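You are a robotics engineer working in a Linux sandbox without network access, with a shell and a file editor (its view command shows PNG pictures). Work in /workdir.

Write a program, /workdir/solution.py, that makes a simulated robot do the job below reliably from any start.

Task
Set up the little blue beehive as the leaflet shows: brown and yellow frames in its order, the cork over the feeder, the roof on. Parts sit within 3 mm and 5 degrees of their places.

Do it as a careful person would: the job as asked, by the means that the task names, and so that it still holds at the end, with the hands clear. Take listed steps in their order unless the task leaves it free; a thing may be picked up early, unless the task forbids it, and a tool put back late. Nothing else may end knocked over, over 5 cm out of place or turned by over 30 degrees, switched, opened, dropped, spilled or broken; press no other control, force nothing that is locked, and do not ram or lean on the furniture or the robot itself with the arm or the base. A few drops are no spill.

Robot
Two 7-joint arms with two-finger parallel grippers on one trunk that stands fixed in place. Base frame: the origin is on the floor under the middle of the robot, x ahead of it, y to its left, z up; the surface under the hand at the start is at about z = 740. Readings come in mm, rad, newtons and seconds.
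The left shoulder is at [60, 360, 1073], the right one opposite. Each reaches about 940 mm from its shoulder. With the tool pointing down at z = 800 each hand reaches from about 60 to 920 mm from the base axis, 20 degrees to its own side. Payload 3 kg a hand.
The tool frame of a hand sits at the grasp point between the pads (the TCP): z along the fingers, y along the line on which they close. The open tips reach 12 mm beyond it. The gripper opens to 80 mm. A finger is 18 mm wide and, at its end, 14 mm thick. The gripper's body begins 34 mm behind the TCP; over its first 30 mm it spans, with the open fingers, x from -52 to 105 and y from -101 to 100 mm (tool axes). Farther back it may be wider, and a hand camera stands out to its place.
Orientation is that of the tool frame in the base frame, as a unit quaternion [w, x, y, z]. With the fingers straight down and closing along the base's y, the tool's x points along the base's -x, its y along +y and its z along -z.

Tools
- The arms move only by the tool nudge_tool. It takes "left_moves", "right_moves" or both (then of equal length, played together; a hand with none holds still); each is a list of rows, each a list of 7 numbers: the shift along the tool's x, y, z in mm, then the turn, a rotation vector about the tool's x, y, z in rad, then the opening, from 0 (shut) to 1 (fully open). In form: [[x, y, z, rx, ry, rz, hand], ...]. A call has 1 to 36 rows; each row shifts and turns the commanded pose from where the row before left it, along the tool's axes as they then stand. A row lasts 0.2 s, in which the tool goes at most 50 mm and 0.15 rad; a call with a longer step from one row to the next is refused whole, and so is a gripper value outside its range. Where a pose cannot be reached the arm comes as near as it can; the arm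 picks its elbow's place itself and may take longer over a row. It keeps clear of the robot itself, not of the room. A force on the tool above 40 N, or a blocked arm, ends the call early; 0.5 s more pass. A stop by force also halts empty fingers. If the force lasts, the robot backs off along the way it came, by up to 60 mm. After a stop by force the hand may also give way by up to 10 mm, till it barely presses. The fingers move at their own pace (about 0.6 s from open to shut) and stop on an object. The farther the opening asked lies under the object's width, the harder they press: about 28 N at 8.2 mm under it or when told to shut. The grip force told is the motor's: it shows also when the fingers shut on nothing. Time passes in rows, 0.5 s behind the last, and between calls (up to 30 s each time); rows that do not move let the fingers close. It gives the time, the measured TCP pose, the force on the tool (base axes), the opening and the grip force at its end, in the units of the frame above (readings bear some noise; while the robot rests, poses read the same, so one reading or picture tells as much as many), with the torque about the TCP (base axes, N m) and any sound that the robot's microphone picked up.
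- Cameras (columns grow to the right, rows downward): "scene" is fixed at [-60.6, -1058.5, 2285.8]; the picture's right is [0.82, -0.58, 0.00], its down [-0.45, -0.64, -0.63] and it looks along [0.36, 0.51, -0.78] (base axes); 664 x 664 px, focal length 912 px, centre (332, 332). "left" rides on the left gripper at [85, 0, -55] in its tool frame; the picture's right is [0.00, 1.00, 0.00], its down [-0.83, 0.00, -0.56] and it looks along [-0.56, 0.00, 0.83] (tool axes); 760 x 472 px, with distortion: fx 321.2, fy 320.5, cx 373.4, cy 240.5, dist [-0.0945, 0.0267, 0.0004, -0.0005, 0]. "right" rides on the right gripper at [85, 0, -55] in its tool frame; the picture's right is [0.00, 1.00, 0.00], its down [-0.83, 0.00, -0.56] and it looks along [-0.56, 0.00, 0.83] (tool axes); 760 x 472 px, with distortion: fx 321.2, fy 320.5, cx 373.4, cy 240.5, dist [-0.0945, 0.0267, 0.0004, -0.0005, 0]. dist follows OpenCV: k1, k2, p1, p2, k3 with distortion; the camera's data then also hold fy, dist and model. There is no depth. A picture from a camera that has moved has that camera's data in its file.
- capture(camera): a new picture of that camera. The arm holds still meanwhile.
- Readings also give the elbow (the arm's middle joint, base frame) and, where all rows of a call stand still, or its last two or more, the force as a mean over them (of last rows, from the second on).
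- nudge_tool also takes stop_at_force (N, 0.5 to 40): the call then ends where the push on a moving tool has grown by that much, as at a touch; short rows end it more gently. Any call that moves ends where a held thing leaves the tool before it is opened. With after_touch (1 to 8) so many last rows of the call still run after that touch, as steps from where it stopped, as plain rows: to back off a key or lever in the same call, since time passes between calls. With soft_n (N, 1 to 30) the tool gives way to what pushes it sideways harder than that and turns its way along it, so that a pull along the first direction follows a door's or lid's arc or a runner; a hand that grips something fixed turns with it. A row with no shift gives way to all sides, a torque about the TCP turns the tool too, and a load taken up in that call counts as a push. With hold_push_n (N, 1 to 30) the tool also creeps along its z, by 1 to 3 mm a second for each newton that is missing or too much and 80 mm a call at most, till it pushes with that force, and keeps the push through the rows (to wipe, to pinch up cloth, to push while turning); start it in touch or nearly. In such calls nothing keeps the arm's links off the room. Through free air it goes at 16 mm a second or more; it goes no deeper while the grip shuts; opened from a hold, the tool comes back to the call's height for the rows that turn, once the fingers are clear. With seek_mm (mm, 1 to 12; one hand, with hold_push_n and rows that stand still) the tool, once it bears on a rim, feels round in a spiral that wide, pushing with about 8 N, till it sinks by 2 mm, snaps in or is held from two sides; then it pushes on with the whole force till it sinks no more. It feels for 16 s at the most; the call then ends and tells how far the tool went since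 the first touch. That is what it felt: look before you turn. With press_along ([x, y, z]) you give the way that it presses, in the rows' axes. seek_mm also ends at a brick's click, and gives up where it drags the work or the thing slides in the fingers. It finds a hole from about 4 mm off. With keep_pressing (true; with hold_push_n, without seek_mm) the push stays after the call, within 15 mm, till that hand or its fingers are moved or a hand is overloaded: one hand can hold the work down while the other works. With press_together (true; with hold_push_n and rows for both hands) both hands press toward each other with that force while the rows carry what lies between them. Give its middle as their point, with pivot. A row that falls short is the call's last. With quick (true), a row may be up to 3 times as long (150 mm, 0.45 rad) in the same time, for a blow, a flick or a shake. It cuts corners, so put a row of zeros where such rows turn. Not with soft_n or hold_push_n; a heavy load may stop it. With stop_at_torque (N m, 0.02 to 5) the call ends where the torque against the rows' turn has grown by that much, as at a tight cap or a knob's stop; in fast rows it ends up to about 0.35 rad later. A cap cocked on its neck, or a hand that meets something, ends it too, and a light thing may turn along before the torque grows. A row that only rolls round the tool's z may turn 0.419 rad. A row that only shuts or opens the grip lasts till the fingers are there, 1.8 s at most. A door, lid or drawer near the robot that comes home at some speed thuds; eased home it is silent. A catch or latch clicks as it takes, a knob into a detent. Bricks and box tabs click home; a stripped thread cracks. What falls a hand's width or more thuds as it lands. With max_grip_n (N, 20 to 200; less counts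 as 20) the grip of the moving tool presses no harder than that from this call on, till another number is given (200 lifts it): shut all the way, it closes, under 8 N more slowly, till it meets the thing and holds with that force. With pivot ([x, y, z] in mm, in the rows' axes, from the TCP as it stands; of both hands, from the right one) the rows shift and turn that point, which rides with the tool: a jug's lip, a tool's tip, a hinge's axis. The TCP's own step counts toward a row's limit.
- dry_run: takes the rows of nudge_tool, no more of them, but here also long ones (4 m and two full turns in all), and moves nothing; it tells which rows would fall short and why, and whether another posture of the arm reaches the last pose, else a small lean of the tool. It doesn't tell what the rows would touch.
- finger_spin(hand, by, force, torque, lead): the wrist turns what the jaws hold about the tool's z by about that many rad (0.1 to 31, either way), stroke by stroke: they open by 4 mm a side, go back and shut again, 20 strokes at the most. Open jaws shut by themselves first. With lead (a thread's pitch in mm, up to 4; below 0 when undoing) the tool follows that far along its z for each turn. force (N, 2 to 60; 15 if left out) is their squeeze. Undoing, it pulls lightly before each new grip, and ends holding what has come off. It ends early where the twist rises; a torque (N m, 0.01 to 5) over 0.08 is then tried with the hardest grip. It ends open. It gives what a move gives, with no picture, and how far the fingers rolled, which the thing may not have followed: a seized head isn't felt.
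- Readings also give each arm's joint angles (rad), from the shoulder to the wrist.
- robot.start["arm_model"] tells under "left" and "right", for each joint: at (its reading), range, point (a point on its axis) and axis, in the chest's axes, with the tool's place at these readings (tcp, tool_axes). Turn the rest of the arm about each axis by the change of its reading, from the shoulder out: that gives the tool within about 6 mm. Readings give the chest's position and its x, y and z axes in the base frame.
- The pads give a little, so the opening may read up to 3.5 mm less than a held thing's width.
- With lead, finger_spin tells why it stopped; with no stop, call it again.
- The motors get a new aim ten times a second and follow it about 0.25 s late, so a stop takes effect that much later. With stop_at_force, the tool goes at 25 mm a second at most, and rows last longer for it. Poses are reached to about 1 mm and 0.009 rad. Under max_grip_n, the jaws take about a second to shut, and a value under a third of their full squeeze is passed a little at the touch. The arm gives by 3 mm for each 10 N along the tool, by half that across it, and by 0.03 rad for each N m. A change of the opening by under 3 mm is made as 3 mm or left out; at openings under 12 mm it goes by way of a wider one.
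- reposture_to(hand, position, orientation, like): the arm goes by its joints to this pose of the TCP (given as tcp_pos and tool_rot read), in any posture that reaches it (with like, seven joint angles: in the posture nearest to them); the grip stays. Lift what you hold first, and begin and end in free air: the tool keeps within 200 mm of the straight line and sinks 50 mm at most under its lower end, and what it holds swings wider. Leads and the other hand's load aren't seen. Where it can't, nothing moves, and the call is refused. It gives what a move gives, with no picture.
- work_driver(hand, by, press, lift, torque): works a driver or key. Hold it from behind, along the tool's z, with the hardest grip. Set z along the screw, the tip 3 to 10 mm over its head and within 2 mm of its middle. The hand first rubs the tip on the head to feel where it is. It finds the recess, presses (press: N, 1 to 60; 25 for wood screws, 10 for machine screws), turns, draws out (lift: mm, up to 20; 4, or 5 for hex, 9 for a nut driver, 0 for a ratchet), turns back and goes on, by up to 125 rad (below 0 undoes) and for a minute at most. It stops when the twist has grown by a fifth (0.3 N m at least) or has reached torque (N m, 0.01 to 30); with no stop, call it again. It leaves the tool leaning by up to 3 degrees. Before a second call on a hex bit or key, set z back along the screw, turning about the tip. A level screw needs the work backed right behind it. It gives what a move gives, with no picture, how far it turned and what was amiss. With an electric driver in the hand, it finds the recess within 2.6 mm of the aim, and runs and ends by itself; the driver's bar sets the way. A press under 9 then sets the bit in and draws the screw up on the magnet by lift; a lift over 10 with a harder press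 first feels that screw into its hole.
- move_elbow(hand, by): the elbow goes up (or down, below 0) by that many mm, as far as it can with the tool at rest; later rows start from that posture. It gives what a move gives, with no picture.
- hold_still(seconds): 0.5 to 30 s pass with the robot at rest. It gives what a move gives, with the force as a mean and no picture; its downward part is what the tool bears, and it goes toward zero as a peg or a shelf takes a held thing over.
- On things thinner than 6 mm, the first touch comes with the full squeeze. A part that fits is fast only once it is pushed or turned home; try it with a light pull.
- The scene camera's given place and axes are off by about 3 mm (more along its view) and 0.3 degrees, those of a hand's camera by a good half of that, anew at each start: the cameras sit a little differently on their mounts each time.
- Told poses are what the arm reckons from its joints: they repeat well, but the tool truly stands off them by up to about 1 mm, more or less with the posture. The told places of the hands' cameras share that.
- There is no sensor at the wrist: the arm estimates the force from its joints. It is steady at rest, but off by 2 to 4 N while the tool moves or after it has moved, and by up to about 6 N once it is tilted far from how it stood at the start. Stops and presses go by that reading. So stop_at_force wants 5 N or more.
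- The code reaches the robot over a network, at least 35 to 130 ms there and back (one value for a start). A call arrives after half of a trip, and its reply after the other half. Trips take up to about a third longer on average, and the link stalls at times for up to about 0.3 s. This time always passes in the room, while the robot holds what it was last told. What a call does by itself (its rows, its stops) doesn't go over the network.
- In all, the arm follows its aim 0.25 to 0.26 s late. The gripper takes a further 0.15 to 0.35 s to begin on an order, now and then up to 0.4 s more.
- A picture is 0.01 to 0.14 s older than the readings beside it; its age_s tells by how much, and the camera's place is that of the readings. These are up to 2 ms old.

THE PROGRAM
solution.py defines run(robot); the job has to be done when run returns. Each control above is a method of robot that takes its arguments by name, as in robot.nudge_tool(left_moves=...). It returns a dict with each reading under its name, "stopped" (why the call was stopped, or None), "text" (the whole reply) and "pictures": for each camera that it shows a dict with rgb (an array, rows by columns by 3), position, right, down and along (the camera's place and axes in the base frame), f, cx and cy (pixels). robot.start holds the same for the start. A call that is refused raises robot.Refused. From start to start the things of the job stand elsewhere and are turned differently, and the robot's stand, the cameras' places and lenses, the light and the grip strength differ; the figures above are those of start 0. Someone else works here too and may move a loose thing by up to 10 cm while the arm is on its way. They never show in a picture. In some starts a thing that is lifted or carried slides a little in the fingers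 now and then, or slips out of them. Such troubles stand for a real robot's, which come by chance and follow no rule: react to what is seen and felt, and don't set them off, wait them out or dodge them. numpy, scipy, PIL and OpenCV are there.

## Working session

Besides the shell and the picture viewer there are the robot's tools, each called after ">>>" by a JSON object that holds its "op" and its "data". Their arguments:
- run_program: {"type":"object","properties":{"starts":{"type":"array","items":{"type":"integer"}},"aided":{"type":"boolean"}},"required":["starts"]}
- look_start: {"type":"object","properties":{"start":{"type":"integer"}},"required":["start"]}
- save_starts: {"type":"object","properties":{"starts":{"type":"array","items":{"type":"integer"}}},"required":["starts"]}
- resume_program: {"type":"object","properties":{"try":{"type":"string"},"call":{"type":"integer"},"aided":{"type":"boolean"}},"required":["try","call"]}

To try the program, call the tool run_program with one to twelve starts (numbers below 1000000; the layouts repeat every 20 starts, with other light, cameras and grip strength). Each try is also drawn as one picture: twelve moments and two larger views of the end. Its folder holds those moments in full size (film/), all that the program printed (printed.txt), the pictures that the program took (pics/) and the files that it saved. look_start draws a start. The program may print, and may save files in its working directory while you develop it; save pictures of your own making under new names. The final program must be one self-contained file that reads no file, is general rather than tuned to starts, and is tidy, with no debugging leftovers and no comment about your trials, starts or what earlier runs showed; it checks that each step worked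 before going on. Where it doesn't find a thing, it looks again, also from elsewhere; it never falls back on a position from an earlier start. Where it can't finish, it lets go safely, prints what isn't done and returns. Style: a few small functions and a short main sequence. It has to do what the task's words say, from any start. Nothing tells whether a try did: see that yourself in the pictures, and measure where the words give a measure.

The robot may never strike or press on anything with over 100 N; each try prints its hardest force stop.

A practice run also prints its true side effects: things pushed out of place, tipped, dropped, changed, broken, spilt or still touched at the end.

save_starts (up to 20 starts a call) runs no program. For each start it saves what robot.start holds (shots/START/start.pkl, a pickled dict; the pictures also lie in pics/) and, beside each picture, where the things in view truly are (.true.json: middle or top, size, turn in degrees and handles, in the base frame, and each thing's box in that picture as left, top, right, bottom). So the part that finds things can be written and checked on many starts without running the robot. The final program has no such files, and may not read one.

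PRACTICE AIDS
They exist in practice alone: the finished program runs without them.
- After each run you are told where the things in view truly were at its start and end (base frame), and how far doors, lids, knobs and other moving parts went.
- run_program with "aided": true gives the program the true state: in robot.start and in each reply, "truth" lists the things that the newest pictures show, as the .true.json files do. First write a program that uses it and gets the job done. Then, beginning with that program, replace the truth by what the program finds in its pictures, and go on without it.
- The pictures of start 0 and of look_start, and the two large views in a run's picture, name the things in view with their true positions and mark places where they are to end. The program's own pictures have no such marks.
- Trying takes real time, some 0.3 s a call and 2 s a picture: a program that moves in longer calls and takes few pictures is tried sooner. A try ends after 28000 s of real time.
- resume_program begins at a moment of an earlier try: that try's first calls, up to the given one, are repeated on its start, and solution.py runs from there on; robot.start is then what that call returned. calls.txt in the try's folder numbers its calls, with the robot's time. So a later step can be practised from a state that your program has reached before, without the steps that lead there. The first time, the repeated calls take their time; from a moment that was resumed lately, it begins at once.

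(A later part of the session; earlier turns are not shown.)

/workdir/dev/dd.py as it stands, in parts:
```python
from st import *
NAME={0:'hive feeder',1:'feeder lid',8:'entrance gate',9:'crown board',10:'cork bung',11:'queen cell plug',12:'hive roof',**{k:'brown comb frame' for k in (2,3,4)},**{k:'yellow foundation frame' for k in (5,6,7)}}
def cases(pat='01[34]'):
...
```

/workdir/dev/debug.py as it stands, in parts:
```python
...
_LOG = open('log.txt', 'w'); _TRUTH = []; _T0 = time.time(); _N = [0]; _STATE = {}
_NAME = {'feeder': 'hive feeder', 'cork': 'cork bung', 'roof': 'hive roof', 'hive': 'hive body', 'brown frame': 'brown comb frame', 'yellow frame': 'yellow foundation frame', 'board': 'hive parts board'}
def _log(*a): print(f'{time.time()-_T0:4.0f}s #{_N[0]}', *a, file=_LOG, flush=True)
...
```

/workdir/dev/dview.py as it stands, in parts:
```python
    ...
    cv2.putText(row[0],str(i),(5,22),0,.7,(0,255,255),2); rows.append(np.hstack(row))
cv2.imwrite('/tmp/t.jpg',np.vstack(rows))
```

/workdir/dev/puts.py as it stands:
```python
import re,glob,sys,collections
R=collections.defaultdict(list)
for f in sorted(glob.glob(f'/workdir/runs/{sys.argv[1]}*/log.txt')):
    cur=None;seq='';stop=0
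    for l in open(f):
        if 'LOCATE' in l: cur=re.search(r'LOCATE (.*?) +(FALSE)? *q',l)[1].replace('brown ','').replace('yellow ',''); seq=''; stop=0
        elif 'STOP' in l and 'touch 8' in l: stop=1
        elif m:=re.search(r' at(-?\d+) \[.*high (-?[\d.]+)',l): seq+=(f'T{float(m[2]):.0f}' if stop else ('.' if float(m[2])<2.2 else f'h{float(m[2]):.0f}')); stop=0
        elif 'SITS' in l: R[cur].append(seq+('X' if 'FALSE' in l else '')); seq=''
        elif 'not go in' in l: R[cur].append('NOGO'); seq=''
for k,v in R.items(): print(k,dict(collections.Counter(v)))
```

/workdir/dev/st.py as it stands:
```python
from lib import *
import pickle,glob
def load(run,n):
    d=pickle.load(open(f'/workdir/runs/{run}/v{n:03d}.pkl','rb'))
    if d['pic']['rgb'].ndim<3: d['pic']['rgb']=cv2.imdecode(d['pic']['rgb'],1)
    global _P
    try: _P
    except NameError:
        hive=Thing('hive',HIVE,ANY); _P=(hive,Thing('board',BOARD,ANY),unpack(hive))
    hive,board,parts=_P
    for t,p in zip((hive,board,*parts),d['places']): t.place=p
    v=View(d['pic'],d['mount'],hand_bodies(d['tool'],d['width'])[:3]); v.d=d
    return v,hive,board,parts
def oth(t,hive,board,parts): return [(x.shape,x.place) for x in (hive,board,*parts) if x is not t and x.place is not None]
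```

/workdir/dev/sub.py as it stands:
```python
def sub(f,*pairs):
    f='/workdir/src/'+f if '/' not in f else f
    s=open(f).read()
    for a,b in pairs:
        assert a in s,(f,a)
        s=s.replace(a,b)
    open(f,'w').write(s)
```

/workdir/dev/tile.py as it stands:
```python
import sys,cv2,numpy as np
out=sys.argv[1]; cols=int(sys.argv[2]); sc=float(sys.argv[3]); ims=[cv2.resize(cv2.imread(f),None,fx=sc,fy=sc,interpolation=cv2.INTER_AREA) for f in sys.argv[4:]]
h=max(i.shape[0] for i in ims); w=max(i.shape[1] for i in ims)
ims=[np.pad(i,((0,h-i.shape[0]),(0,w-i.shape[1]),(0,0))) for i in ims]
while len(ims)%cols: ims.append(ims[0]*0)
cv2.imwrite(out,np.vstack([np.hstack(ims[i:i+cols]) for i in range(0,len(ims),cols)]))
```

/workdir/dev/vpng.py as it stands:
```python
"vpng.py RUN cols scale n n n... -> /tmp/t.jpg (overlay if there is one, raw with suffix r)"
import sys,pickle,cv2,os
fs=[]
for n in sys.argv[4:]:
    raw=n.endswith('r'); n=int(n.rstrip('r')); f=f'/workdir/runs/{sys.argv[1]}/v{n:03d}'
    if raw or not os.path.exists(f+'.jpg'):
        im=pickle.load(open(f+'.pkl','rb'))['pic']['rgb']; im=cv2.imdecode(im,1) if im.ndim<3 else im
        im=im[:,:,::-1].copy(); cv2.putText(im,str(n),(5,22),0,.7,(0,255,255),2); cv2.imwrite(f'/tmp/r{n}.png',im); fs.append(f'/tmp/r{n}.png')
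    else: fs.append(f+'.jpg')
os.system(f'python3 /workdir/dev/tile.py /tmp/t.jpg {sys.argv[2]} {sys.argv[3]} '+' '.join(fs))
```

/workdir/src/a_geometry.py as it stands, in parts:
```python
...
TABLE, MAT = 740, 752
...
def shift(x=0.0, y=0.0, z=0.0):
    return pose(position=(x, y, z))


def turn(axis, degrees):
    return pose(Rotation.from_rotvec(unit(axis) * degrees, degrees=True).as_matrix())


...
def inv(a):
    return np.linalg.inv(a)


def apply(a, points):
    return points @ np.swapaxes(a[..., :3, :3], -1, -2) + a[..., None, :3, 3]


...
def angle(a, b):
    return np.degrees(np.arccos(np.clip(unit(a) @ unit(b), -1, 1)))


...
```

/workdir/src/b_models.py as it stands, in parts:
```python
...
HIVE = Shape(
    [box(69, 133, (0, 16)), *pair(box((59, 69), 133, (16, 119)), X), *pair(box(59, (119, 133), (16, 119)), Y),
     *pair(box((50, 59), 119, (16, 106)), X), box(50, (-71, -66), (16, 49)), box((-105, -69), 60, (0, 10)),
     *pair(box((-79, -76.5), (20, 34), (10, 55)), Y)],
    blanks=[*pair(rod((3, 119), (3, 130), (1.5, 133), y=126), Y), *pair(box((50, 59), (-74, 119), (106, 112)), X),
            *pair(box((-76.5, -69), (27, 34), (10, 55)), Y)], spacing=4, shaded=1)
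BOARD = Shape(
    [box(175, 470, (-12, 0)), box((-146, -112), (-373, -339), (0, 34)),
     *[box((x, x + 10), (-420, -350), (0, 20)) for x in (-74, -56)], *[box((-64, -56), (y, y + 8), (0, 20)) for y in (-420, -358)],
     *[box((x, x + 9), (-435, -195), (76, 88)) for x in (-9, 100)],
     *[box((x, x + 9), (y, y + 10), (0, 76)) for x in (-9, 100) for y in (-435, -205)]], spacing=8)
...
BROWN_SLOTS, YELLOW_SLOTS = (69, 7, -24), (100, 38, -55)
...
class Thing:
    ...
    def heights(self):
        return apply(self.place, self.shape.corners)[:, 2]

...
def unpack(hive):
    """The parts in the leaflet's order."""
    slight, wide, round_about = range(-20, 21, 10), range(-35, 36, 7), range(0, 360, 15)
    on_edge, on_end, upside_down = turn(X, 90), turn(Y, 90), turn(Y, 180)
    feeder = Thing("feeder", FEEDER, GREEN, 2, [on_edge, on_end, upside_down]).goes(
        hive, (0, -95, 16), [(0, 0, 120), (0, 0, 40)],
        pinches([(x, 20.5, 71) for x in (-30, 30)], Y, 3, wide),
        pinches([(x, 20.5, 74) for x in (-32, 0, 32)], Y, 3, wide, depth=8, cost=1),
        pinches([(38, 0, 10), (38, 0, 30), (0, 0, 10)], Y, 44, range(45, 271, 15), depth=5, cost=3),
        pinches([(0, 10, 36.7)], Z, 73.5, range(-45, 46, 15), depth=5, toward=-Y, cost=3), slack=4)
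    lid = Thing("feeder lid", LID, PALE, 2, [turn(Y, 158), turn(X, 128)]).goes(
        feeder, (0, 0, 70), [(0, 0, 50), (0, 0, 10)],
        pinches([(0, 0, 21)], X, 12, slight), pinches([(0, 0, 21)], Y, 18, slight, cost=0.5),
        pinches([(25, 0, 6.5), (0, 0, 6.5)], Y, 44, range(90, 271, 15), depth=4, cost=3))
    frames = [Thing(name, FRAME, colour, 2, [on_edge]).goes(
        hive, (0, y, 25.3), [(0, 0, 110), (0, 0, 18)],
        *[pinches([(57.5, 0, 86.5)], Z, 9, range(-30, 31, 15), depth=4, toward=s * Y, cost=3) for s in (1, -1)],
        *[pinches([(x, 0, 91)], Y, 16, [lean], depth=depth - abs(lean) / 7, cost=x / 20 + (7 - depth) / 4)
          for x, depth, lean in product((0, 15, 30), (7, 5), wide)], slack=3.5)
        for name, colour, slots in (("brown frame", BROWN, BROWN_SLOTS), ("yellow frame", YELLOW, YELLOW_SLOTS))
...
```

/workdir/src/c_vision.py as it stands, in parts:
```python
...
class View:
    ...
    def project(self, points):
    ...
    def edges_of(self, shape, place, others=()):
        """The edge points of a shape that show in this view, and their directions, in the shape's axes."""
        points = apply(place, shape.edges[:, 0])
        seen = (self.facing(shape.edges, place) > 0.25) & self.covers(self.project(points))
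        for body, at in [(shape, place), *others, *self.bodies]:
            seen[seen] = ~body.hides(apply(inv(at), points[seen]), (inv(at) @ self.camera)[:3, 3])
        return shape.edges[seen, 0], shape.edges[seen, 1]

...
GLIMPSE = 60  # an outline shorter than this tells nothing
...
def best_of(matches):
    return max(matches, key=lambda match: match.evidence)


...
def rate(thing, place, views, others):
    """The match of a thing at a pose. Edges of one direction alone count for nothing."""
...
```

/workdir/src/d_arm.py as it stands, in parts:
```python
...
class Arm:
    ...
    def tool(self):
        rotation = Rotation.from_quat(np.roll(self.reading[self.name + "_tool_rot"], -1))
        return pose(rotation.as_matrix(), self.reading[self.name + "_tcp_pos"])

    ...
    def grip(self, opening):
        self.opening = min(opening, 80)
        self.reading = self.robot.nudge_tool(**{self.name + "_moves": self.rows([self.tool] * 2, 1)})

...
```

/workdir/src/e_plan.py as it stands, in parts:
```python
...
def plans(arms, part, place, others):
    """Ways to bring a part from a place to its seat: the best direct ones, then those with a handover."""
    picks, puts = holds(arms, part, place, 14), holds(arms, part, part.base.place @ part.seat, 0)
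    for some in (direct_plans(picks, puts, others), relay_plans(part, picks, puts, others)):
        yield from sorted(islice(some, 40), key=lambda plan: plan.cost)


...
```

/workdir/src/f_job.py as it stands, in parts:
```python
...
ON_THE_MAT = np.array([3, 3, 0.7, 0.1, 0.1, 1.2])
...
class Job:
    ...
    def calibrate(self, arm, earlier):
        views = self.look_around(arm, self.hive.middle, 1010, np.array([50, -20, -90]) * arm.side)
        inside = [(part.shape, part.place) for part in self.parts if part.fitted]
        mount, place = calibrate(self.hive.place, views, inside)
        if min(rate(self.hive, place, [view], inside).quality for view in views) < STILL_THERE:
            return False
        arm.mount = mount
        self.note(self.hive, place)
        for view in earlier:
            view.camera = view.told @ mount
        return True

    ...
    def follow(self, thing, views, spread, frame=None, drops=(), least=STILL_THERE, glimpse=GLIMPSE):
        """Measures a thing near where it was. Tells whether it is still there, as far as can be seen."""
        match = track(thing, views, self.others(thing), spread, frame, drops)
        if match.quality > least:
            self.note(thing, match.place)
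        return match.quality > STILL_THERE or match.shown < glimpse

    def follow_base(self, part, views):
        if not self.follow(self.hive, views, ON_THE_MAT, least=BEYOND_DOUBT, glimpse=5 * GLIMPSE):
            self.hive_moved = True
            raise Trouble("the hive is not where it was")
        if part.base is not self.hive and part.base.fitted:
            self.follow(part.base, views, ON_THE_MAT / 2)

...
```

```bash
cd /workdir/dev; ./lg 014_start12 "SURVEY" 16; echo; ./lg 014_start19 "LOCATE queen" 26; python3 puts.py 014
```

```text
#23 SURVEY [754.9 10.2 752.] [693.3 10.7 751.3] [array([0.4, 1.7, -2.1, -0.2, 0. , 0.]), array([-0.5, -0.2, -1.6, 0.1, 0.1, 0.1])]
#37 FIND feeder [572.4 -139.5 783.5] 78
#42 v18 LOCATE feeder q0.34/1196 [566.5 -129.8 786.4] tilt 98 err [-10.5 24.2 3.4] 
#47 PLAN r c3.5 at[2. 17. 37.] w73.5 tilt11 wr-38 st524 rise0 > l c0.6 at[30. 20. 74.] w3 tilt7 wr67 st622 rise0 RELAY
#49 STOP row 4 (right): touch 12
#49 TROUBLE in seize the right arm stopped short (row 4 (right): the force on the tool changed by as much as was as
#53 v20 LOCATE feeder q0.37/1079 [567.1 -130.2 785.6] tilt 99 err [-9.9 23.8 2.6] 
#58 PLAN r c3.5 at[2. 17. 37.] w73.5 tilt12 wr-37 st524 rise0 > l c0.6 at[30. 20. 74.] w3 tilt7 wr67 st622 rise0 RELAY
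#61 v21 follow feeder FALSE q0.07/400 moved [0. 0. 0.] err [-9.9 23.8 2.6]
#61 TROUBLE in seize the feeder is not where it was
#65 v23 LOCATE feeder q0.35/1079 [566.8 -130. 785.9] tilt 100 err [-10.2 24. 2.9] 
#70 PLAN r c3.6 at[2. 17. 37.] w73.5 tilt12 wr-37 st525 rise0 > l c0.6 at[30. 20. 74.] w3 tilt7 wr67 st622 rise0 RELAY
#73 v24 follow feeder FALSE q0.06/400 moved [0. 0. 0.] err [-10.2 24. 2.9]
#73 TROUBLE in seize the feeder is not where it was
#77 v26 LOCATE feeder q0.36/1080 [566.7 -130.2 785.2] tilt 99 err [-10.3 23.8 2.2] 
#82 PLAN r c3.6 at[2. 17. 37.] w73.5 tilt12 wr-37 st525 rise0 > l c0.6 at[30. 20. 74.] w3 tilt7 wr67 st622 rise0 RELAY

#417 v131 LOCATE plug q0.58/373 [524.1 -356.4 774.5] tilt 2 err [1.1 0.6 -0.5] 
#419 PLAN r c0.0 at[0. 0. 45.] w25 tilt2 wr-32 st395 rise0 > r c0.3 at[0. 0. 45.] w25 tilt0 wr11 st640 rise0 
#422 v132 follow plug q0.50/185 moved [-0.1 0.1 0.] err [1.1 0.7 -0.5]
#424 SEIZED width 25.1 q3 [-0.005, 0.328, 0.012]
#425 STOP row 9 (right): the held thing left the tool None
#425 TROUBLE in lift the plug did not come up with the fingers
#427 TROUBLE in set_down the plug has slipped out of the fingers
#445 v141 LOCATE plug q0.56/426 [544.5 -294.2 774.] tilt 179 err [0.5 0.8 -1.] 
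#445 NO PLAN
#449 v142 follow plug q0.32/217 moved [-0.2 0.1 -0.] err [0.3 0.9 -1.]
#451 SEIZED width 14.5 q3 [0.058, 0.414, 0.065]
#454 v143 follow plug q0.29/183 moved [0.1 0.1 0.1] err [0.6 0.5 -0.6]
#457 v144 follow plug q0.32/183 moved [0. 0. 0.] err [0.6 0.5 -1.]
#458 STOP row 5 (right): touch 8
#458 SET DOWN [470.6 -239.5 873.]
#460 UNWEDGED [471.7 -239.8 761.9]
#472 v150 LOCATE plug q0.49/422 [471.8 -240.1 761.9] tilt 180 err [0.8 -0.1 -1.1] 
#472 NO PLAN
#477 v151 follow plug q0.34/207 moved [-0. -0.1 0.] err [0.8 -0.2 -1.1]
#479 SEIZED width 14.3 q3 [0.932, 0.962, 0.045]
#482 v152 follow plug q0.39/177 moved [0.7 -0.1 1.] err [1. 1. -0.3]
#485 v153 follow plug q0.47/182 moved [-0.4 -0.5 0.3] err [-0.2 0.5 0.]
#486 STOP row 5 (left): touch 8
#486 SET DOWN [471.8 259.5 873.]
#488 UNWEDGED [471. 260.8 763.1]
#502 v159 LOCATE plug q0.47/426 [471.8 260.3 762.] tilt 178 err [0.8 0.3 -1.] 
feeder {'..': 9}
feeder lid {'..': 8, '..X': 1, 'h5T4T10..': 1}
frame {'..': 47, '.T3': 2, '.T5.': 1, '': 2, '.T13.': 1, 'h2.': 1}
entrance gate {'.T-0': 1, '.T0': 3, '..': 4, '.T1': 1}
crown board {'..': 8, '.T1': 1}
cork {'.T-0': 2, '.T0': 3, '..': 3, '.T1': 1}
queen cell plug {'..': 7, '.T0': 1}
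roof {'.h2': 1, '..': 7}
```

```bash
cd /workdir/dev; export OMP_NUM_THREADS=1; cat > endchk.py <<'E'
"true offsets of every part from its seat, from the last truth that shows it together with the hive"
from dd import *
SEAT={'hive feeder':[(0,-95,53)],'feeder lid':[(0,-95,97)],'brown comb frame':[(0,y,71) for y in BROWN_SLOTS],'yellow foundation frame':[(0,y,71) for y in YELLOW_SLOTS],'entrance gate':[(-81.5,0,58)],'crown board':[(0,0,135)],'cork bung':[(0,-90,132)],'queen cell plug':[(0,22,121)],'hive roof':[(0,0,146)]}
for run in sorted(glob.glob(f'/workdir/runs/{sys.argv[1]}*')):
    last={}; h=None
    for f in sorted(glob.glob(run+'/v*.pkl')):
        T=[x for x in pickle.load(open(f,'rb'))['truth'] if 'centre' in x]
        for x in T:
            if x['name']=='hive body': h=shift(*x['centre'][:2],752)@turn(Z,x['yaw']+90)@shift(18)
        for x in T:
            if h is not None and x['name'] in SEAT:
                for k,s in enumerate(SEAT[x['name']]):
                    e=apply(inv(h),np.array(x['centre']))[0]-s
                    if np.linalg.norm(e)<12: last[x['name'],k]=(e,x['tilt'])
    print(run[-7:],len(last),'hive',h[:2,3],' '.join(f"{k[0].split()[-1] if 'frame' not in k[0] else k[0][0]+str(k[1])}{tuple(int(round(a)) for a in e)}t{t}".replace(' ','') for k,(e,t) in last.items() if np.linalg.norm(e)>1.6 or t>2))
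E
python3 endchk.py 014
```

```text
start10 13 hive [755. -38.] 
start11 13 hive [655. -40.] roof(0,2,0)t0
start12 0 hive [755.  10.] 
start16 13 hive [655.  11.] 
start17 13 hive [705.  13.] y0(2,0,0)t0 y1(2,0,0)t0
start18 13 hive [705. -89.] lid(0,2,0)t0
start19 11 hive [654.   9.] feeder(-2,1,0)t0 lid(-3,2,0)t0
_start2 13 hive [755.  11.] lid(0,2,0)t0 b0(2,0,0)t0 roof(1,2,0)t0
_start8 13 hive [755.  11.] lid(0,2,0)t0 bung(2,0,0)t0 plug(2,0,0)t0 roof(0,-2,0)t0
_start9 13 hive [655.  61.] y0(2,0,0)t0
```

```bash
cd /workdir/dev; export OMP_NUM_THREADS=1; ./lg 014_start19 "LOCATE feeder" 26 "PLAN"; for p in "SITS feeder q" "SITS feeder lid" "SITS roof"; do echo $p; grep -h "$p" ../runs/014*/log.txt | sed -E 's/ +/ /g; s/.*(q0[.0-9]*).*err/\1/; s/\[ /[/g; s/ \]/]/g'; done
```

```text
#28 v12 LOCATE feeder q0.64/1584 [559.2 -185.9 789.2] tilt 0 err [0.2 0.1 0.2] 
#33 v13 follow feeder q0.55/746 moved [-0.2 0.1 -0.] err [0. 0.1 0.2]
#35 SEIZED width 2.9 q3 [-0.096, 0.401, 0.461]
#38 v14 follow feeder q0.60/613 moved [0.4 0.5 -0.7] err [1. 1. -0.3]
#41 v15 follow feeder q0.54/536 moved [0.1 0.3 0.] err [0.5 0.4 -0.1]
#41 at40 [0.1 -0.9 0.3 -0.1 -0.1 0.3] top [0. -0.8] high 0.4 F [-1.1, -1.9, -2.6]
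#44 v16 follow feeder q0.37/411 moved [-0. -0.4 0.5] err [1. 1.1 0.1]
#44 at0 [-0.5 0.1 0.6 -0.1 0.1 -0.2] top [-0.5 0.3] high 0.7 F [-1.3, -0.7, -0.6]
#50 v18 SITS feeder q0.70/868 [655.3 -84. 804.6] tilt 0 err [0.3 1. -0.4] [-0.1 0. 0. -0. -0.1 0.2]
#54 v20 LOCATE feeder lid q0.75/1879 [595.7 -269.7 765.2] tilt 0 err [0.7 0.3 0.2] 
#58 v21 follow feeder lid q0.63/711 moved [0.2 0.1 0.] err [0.9 0.5 0.2]
#60 SEIZED width 17.6 q3 [-0.08, 0.541, 0.22]
#63 v22 follow feeder lid q0.44/470 moved [0.2 0. 0.3] err [0.3 0.3 0.3]
#66 v23 follow feeder lid q0.59/453 moved [-0.1 -0. -0.7] err [0.2 0.6 0.1]
#67 STOP row 5 (right): touch 8
#67 SET DOWN [443.2 210.6 862.1]
#69 UNWEDGED [443. 210.6 753.]
#82 v29 LOCATE feeder lid q0.69/1888 [443.6 209.6 752.3] tilt 1 err [0.6 -0.4 -0.7] 
#87 v30 follow feeder lid q0.63/833 moved [0.5 -0.2 0.] err [1.1 -0.6 -0.7]
#89 SEIZED width 11.4 q3 [-0.056, 0.396, 0.293]
#93 v31 follow feeder lid q0.57/622 moved [0.5 1.3 1.5] err [0.6 0.4 0.5]
#93 v31 follow feeder q0.41/592 moved [-0.1 -0.1 0.] err [0.2 0.1 -0.4]
#96 v32 follow feeder lid q0.58/622 moved [0.1 0.1 -0.1] err [0. -0. 0.7]
#96 v32 follow feeder q0.43/247 moved [-0. -0.1 0.] err [0.3 -0.2 -0.2]
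#96 at10 [-0. 0.1 -1.1 -0.2 -0.4 -0.3] top [-0.2 0.2] high -0.6 F [-0.5, 1.0, 1.4]
#99 v33 follow feeder lid q0.52/622 moved [0.1 -0.2 0.1] err [0.3 0.8 1.1]
SITS feeder q
SITS feeder lid
q0.61 [0.2 -1.3 1.6] [-0.4 0.6 -0.4 -0. 0.1 0.2]
q0.74 [-0.3 0.5 0.1] [-0. 0.4 -2. 0. -0.2 0.]
q0.61 [-0.1 -0.2 1.4] [0.5 0. -0.5 -0.1 0.3 -0.1]
q0.74 [0.1 -0.5 -0.3] [0.6 0.3 -2. 0.3 -0.5 -0.1]
q0.61 [-1.3 0.2 1.3] [-0.4 0.9 -0.4 -0.1 0.1 -0.]
q0.62 [-0.1 0.7 1.2] [3.6 0.5 -0.6 0. 0.1 -0.1]
q0.68 [0.6 0.9 0.1] [1.7 1.3 -1.4 -0.5 -0. 0.2]
q0.62 [-0.6 -0.8 1.4] [-0.2 0.9 -0.4 -0. 0.2 -0.1]
q0.63 [0.4 -1.1 1.3] [-0.5 1.1 -0.5 -0.1 0.1 -0.]
q0.74 [-0.4 0.5 -0.5] [-0. 0.7 -2.1 0.1 -0.7 0.1]
SITS roof
q0.44 [-1. -1.2 -0.5] [0.1 0.3 0. 0. -0.1 0.2]
q0.49 [-1. -1.5 -1.1] [-0.2 0.2 0.2 -0. -0. 0.1]
q0.53 [-0.5 -0.8 -0.9] [0.5 0. 0. 0. 0. -0.1]
q0.46 [-0.1 -0.4 -1.] [0.1 0. 0. 0. -0.1 -0.1]
q0.41 [-1.4 0.1 -1.1] [-0.8 -0.1 0.2 -0. -0.1 0.]
q0.50 [-0.7 -1.7 -1.4] [0.2 0.3 0.1 -0. -0. -0.1]
q0.53 [0.5 0.5 -1.1] [-0. -1.6 -0.2 0.1 -0. 0.2]
q0.49 [-0.4 -0.8 -1.4] [-0.1 0.2 0. -0. -0.1 0.]
```

```bash
cd /workdir/dev; export OMP_NUM_THREADS=1; python3 - <<'E'
from st import *
ims=[]
for n in (3,4):
    v,hive,board,parts=load('014_start12',n); P=pickle.load(open('/workdir/runs/014_start12/places.pkl','rb'))
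    im=np.ascontiguousarray((255*(np.clip(v.rgb,0,255)/255)**.8).astype(np.uint8)[:,:,::-1])
    for pl,col in ((P[0]@shift(41),(0,255,0)),(P[1],(255,0,255))):
        for a in v.project(apply(pl,v.edges_of(BOARD,pl,[(HIVE,P[0])])[0])): cv2.circle(im,tuple(np.int32(a)),1,col,-1)
    ims.append(im)
a=[cv2.imread(f'/workdir/runs/014_start12/v{n:03d}.jpg') for n in (17,18)]
cv2.imwrite('/tmp/t.jpg',np.vstack([np.hstack(ims),np.hstack(a)]))
E
grep -h "follow board" ../runs/014*/log.txt | sed -E 's/ +/ /g'; grep -h "truly, at the start" ../runs/014_start12/*.txt | head -0; python3 - <<'E'
import pickle
d=pickle.load(open('/workdir/runs/014_start12/v018.pkl','rb')); print([ (x['centre'],x['tilt'],x['yaw']) for x in d['truth'] if x['name']=='hive feeder'])
E
```

```text
 93s #23 v4 follow board q0.33/7846 moved [-0.1 0.1 -0. ] err [-0.5 -0.1 -3. ]
 101s #23 v4 follow board q0.28/7579 moved [-0.4 0. -0. ] err [-0.1 0.2 -3. ]
 54s #23 v4 follow board FALSE q0.21/4138 moved [0. 0. 0.] err [-81.1 0.4 -3. ]
 100s #23 v4 follow board q0.32/7111 moved [-0.2 0.1 -0. ] err [ 0.6 -0.1 -3. ]
 70s #23 v4 follow board q0.29/7290 moved [-0.2 0. -0. ] err [ 0.4 0.2 -3. ]
 89s #23 v4 follow board q0.28/8132 moved [-0. 0.1 -0. ] err [-0.3 0. -3. ]
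 57s #23 v4 follow board q0.34/7122 moved [ 0.2 0.2 -0. ] err [ 1.7 0.2 -3. ]
 53s #23 v4 follow board q0.34/7313 moved [-0. 0.1 -0. ] err [ 0.4 -0.2 -3. ]
 94s #23 v4 follow board q0.29/7120 moved [-0.1 0.1 -0. ] err [ 1. 0.2 -3. ]
 93s #23 v4 follow board q0.31/6769 moved [-0.1 -0. 0. ] err [ 0.3 -0.8 -3. ]
[([577.0, -154.0, 783.0], 8, 119.0)]
```

View /tmp/t.jpg

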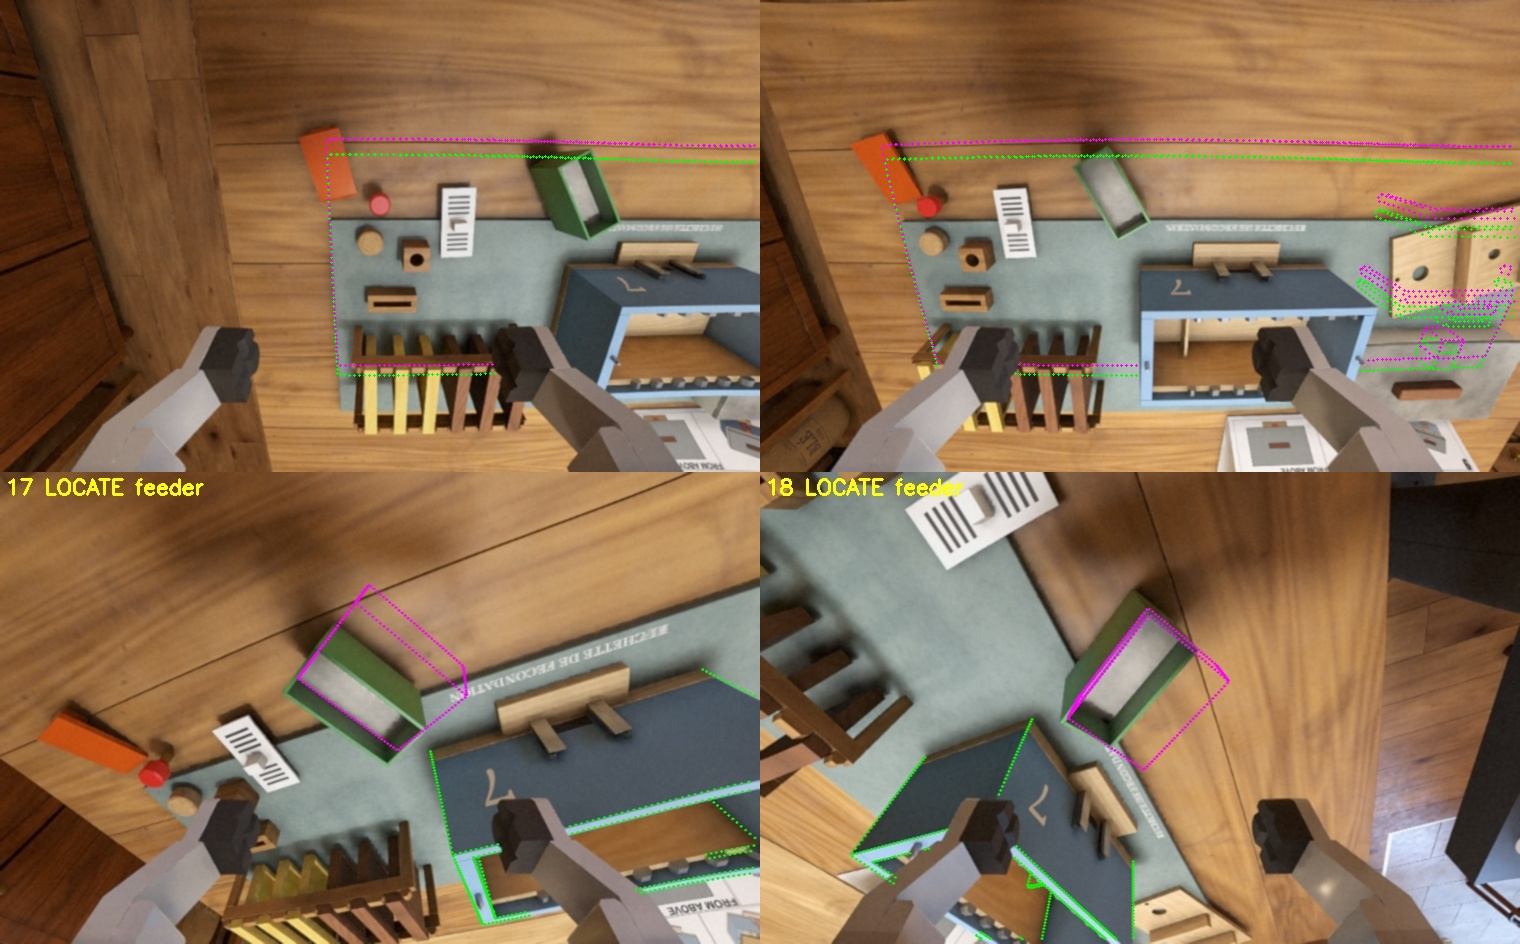

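```bash
cd /workdir/dev; export OMP_NUM_THREADS=1; ./lg 014_start19 "#99 " 30 | cut -c1-135; python3 vpng.py 014_start19 3 0.7 33 34 35
```

```text
#99 v33 follow feeder lid q0.52/622 moved [0.1 -0.2 0.1] err [0.3 0.8 1.1]
#99 v33 follow feeder q0.40/137 moved [-0. -0.1 0.] err [0.4 -0.3 -0.2]
#99 at0 [0. 0.1 -0.7 -0.2 0. 0.1] top [0. 0.2] high -0.6 F [-1.3, 0.0, 1.1]
#105 v35 follow feeder q0.42/131 moved [-3.6 -0.8 -0.] err [-3.6 -0.8 -0.2]
#105 v35 SITS feeder lid FALSE q0.62/1668 [654.9 -85.3 850.2] tilt 0 err [-0.1 0.7 1.2] [3.6 0.5 -0.6 0. 0.1 -0.1]
#119 v41 follow feeder FALSE q0.06/71 moved [0. 0. 0.] err [-3.6 -0.8 -0.3]
#119 v41 LOCATE feeder lid q0.69/1668 [655. -85.6 848.9] tilt 0 err [-0. 0.4 -0.1] [3.8 0.2 -1.8 0.1 -0.3 -0.1]
#122 PLAN r c0.0 at[0. 0. 24.] w12 tilt0 wr20 st582 rise0 > r c0.0 at[0. 0. 24.] w12 tilt0 wr20 st580 rise0 
#125 v42 follow feeder lid q0.65/379 moved [-0.1 -0. 0.] err [-0.2 0.4 -0.1]
#127 SEIZED width 11.4 q3 [0.012, 0.641, 0.463]
#131 v43 follow feeder lid q0.46/612 moved [-0. 0. 0.4] err [0.2 0.4 0.5]
#131 v43 follow feeder q0.36/323 moved [0.5 1. 0.] err [-3.2 0.2 -0.3]
#134 v44 follow feeder lid q0.59/306 moved [-0. -1.3 0.4] err [0.6 -0.7 0.9]
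#134 v44 follow feeder q0.00/0 moved [0. 0. 0.] err [-3.1 0.5 -0.3]
#134 at10 [0.5 -2.1 3.3 0.6 1.4 -0.3] top [1.1 -2.4] high 4.7 F [0.8, -4.5, 6.3]
#136 v45 follow feeder lid q0.54/621 moved [0.1 0.7 -0.2] err [-0. -0.6 0.9]
#138 STOP row 3 (right): touch 8
#139 v46 follow feeder lid q0.56/313 moved [0. -0. 0.1] err [0.1 -1. 0.8]
#139 v46 follow feeder q0.00/0 moved [0. 0. 0.] err [-3.2 0.6 -0.4]
#139 at10 [1.5 -1.6 4.2 0. -0.2 0.] top [1.4 -1.6] high 4.4 F [-1.2, 0.0, 0.6]
#141 v47 follow feeder lid q0.51/618 moved [0. 0. 0.1] err [0.5 -0.3 1.3]
#143 STOP row 2 (right): touch 8
#144 v48 follow feeder lid q0.60/384 moved [-0.2 0.7 -0.2] err [-0.3 0.6 0.2]
#144 v48 follow feeder q0.00/0 moved [0. 0. 0.] err [-3.2 0.6 -0.4]
#144 at10 [-1.1 -0.3 8.6 -1.1 0.9 0.4] top [-0.7 0.2] high 9.8 F [-1.0, -4.2, -0.1]
#146 v49 follow feeder lid q0.47/615 moved [0.1 -0.3 -0.1] err [-0.3 0.3 0.2]
#149 v50 follow feeder lid q0.62/260 moved [-0. -0. 0.1] err [0. -0.1 0.1]
#149 v50 follow feeder q0.00/0 moved [0. 0. 0.] err [-3.4 0.6 -0.4]
#149 at10 [1.6 1.3 0.5 0.3 -0.2 -0.2] top [1.5 1.2] high 0.8 F [-1.0, -0.2, -0.1]
#152 v51 follow feeder lid q0.37/76 moved [0. 0. 0.1] err [-0. -0.1 0.2]
```

View /tmp/t.jpg

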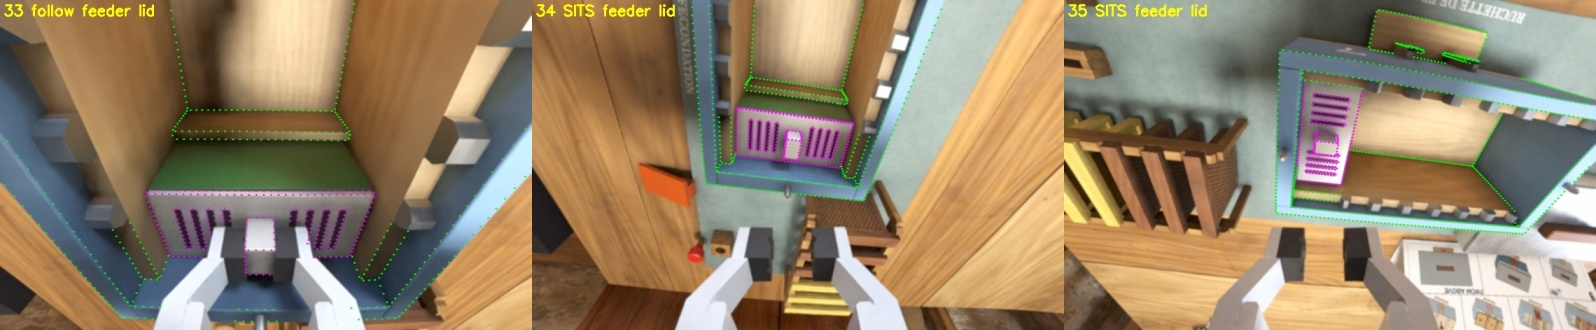

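```bash
cd /workdir/dev; export OMP_NUM_THREADS=1; python3 - <<'E'
from sub import sub
sub('b_models.py',('feeder, (0, 0, 70), [(0, 0, 50), (0, 0, 10)]','feeder, (0, 0, 68), [(0, 0, 50), (0, 0, 12)]'),
('toward=-Y, cost=3), slack=4)','toward=-Y, cost=3), slack=4, tolerance=2.2)'))
sub('f_job.py',
('''        if match.quality > least:
''','''        if match.quality > least and match.shown > glimpse:
'''),
('''            self.follow(part.base, views, ON_THE_MAT / 2)''','''            self.follow(part.base, views, ON_THE_MAT / 2, glimpse=5 * GLIMPSE)'''),
('''        mount, place = calibrate(self.hive.place, views, inside)
''','''        mount, place = calibrate(self.hive.place, views, inside)
        place = best_of(rate(self.hive, place @ turn(Z, yaw), views, inside) for yaw in (0, 180)).place
'''))
E
cat > trest.py <<'E'
"plans for every part in each of its rests at a clear spot, and from its seat"
from st import *
import time
from multiprocessing import Pool
class R: start=pickle.load(open('/workdir/shots/0/start.pkl','rb'))
arms=Arm(R,'left'),Arm(R,'right')
def show(h): return f"{h.arm.name[0]}{h.cost:.0f} t{angle(h.tool[:3,2],-Z):.0f} w{h.grip.width}"
def one(k):
    _,hive,board,parts=load('014_start19',12); out=[]
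    for p in parts[:k]: p.place=p.base.place@p.seat
    t=parts[k]; o=oth(t,hive,board,parts)
    for r,rest in [*enumerate(t.rests),('seat',None)]:
        res=[]
        for yaw,y in ((10,-150),(75,150),(140,-150),(230,0)) if rest is not None else ((0,0),):
            if rest is None: t.place=t.base.place@t.seat
            else: t.place=turn(Z,yaw)@rest@shift(*-t.shape.middle); t.place=shift(410,y,TABLE-t.heights.min())@t.place
            p=next(plans(arms,t,t.place,o),None); res.append(show(p.pick)+'>'+show(p.put)+('R' if p.relay else '') if p else 'NONE')
        out.append(f'{t.name} {r}: '+' | '.join(res))
    return '\n'.join(out)
with Pool(2) as p: print('\n'.join(p.map(one,eval(sys.argv[1]),1)))
E
time python3 trest.py "(0,1,2,7,8,10,11,12)"
```

```text
feeder 0: r0 t0 w3>r0 t0 w3 | r0 t0 w3>r0 t0 w3 | r0 t0 w3>r0 t0 w3 | r0 t0 w3>r0 t0 w3
feeder 1: l4 t15 w73.5>r1 t7 w3R | l4 t15 w73.5>r1 t7 w3R | l4 t15 w73.5>r1 t7 w3R | l4 t15 w73.5>r1 t7 w3R
feeder 2: r4 t15 w44>l0 t0 w3R | l11 t55 w3>l6 t35 w3 | r7 t55 w3>r6 t35 w3 | l6 t55 w3>l6 t35 w3
feeder 3: NONE | l5 t30 w44>r2 t14 w3R | l5 t30 w44>r2 t14 w3R | l5 t30 w44>r2 t14 w3R
feeder seat: r1 t0 w3>r0 t0 w3
feeder lid 0: r0 t0 w12>r0 t0 w12 | l0 t0 w12>l0 t0 w12 | r0 t0 w12>r0 t0 w12 | r0 t0 w12>r0 t0 w12
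feeder lid 1: r5 t23 w44>l0 t0 w12R | r4 t23 w44>l0 t0 w12R | r5 t23 w44>l0 t0 w12R | l4 t23 w44>r0 t0 w12R
feeder lid 2: NONE | NONE | NONE | NONE
feeder lid seat: r0 t0 w12>r0 t0 w12
brown frame 0: l0 t0 w16>l0 t0 w16 | l0 t0 w16>l0 t0 w16 | l0 t0 w16>l0 t0 w16 | l0 t0 w16>l0 t0 w16
brown frame 1: r6 t0 w9>l0 t7 w16R | r6 t0 w9>l0 t7 w16R | r6 t0 w9>l0 t7 w16R | r6 t0 w9>l0 t7 w16R
brown frame seat: l0 t0 w16>l0 t0 w16
yellow frame 0: r0 t0 w16>r3 t0 w16 | r0 t0 w16>r3 t0 w16 | r0 t0 w16>r3 t0 w16 | r0 t0 w16>r3 t0 w16
yellow frame 1: l6 t0 w9>r3 t7 w16R | l6 t0 w9>r3 t7 w16R | l6 t0 w9>r3 t7 w16R | l6 t0 w9>r3 t7 w16R
yellow frame seat: NONE
entrance gate 0: r0 t0 w25>r0 t0 w25 | r0 t0 w25>r0 t0 w25 | r0 t0 w25>r0 t0 w25 | l0 t0 w25>l0 t0 w25
entrance gate 1: l1 t3 w50>r0 t0 w25R | l1 t3 w50>r0 t0 w25R | l1 t3 w50>r0 t0 w25R | r1 t3 w50>l0 t0 w25R
entrance gate 2: l1 t20 w50>r0 t0 w25R | l5 t55 w25>l1 t0 w25 | l1 t20 w50>r0 t0 w25R | r1 t20 w50>l0 t0 w25R
entrance gate 3: r11 t0 w50>l1 t0 w25R | l10 t45 w25>l6 t45 w25 | r6 t45 w25>r6 t45 w25 | l6 t45 w25>l6 t45 w25
entrance gate 4: l1 t25 w6>r0 t0 w25R | l2 t29 w6>r0 t0 w25R | l2 t29 w6>r0 t0 w25R | r2 t29 w6>l0 t0 w25R
entrance gate 5: l2 t29 w6>r0 t0 w25R | l2 t29 w6>r0 t0 w25R | l1 t25 w6>r0 t0 w25R | r2 t29 w6>l0 t0 w25R
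entrance gate seat: l0 t0 w25>l0 t0 w25
cork 0: r0 t0 w34>r0 t0 w34 | r0 t0 w34>r0 t0 w34 | r0 t0 w34>r0 t0 w34 | r0 t0 w34>r0 t0 w34
cork 1: NONE | NONE | NONE | NONE
cork 2: NONE | NONE | NONE | NONE
cork seat: r4 t0 w34>r0 t0 w34
queen cell plug 0: r0 t0 w25>r0 t0 w25 | r0 t0 w25>r0 t0 w25 | r0 t0 w25>r0 t0 w25 | r0 t0 w25>r0 t0 w25
queen cell plug 1: r4 t8 w15>l0 t0 w25R | r4 t8 w15>l0 t0 w25R | r4 t8 w15>l0 t0 w25R | l4 t8 w15>r0 t0 w25R
queen cell plug 2: NONE | NONE | NONE | NONE
queen cell plug seat: r4 t0 w25>r0 t0 w25
roof 0: l0 t0 w22>l0 t0 w22 | l0 t0 w22>l0 t0 w22 | r0 t0 w22>r0 t0 w22 | r0 t0 w22>r0 t0 w22
roof seat: r0 t0 w22>r0 t0 w22
real	2m25.391s
user	4m45.230s
sys	0m0.249s
```

```bash
cd /workdir; ls; wc -l src/*.py; cat dev/build.sh
```

```text
dev
pics
runs
shots
solution.py
src
start0
  159 src/a_geometry.py
  144 src/b_models.py
  321 src/c_vision.py
  127 src/d_arm.py
  131 src/e_plan.py
  350 src/f_job.py
 1232 total
cd /workdir; if [ "$1" = final ]; then cat src/*.py > solution.py; else cat src/*.py dev/debug.py $1 > solution.py; fi; python3 -c "import ast;ast.parse(open('solution.py').read())"; wc -l solution.py
```

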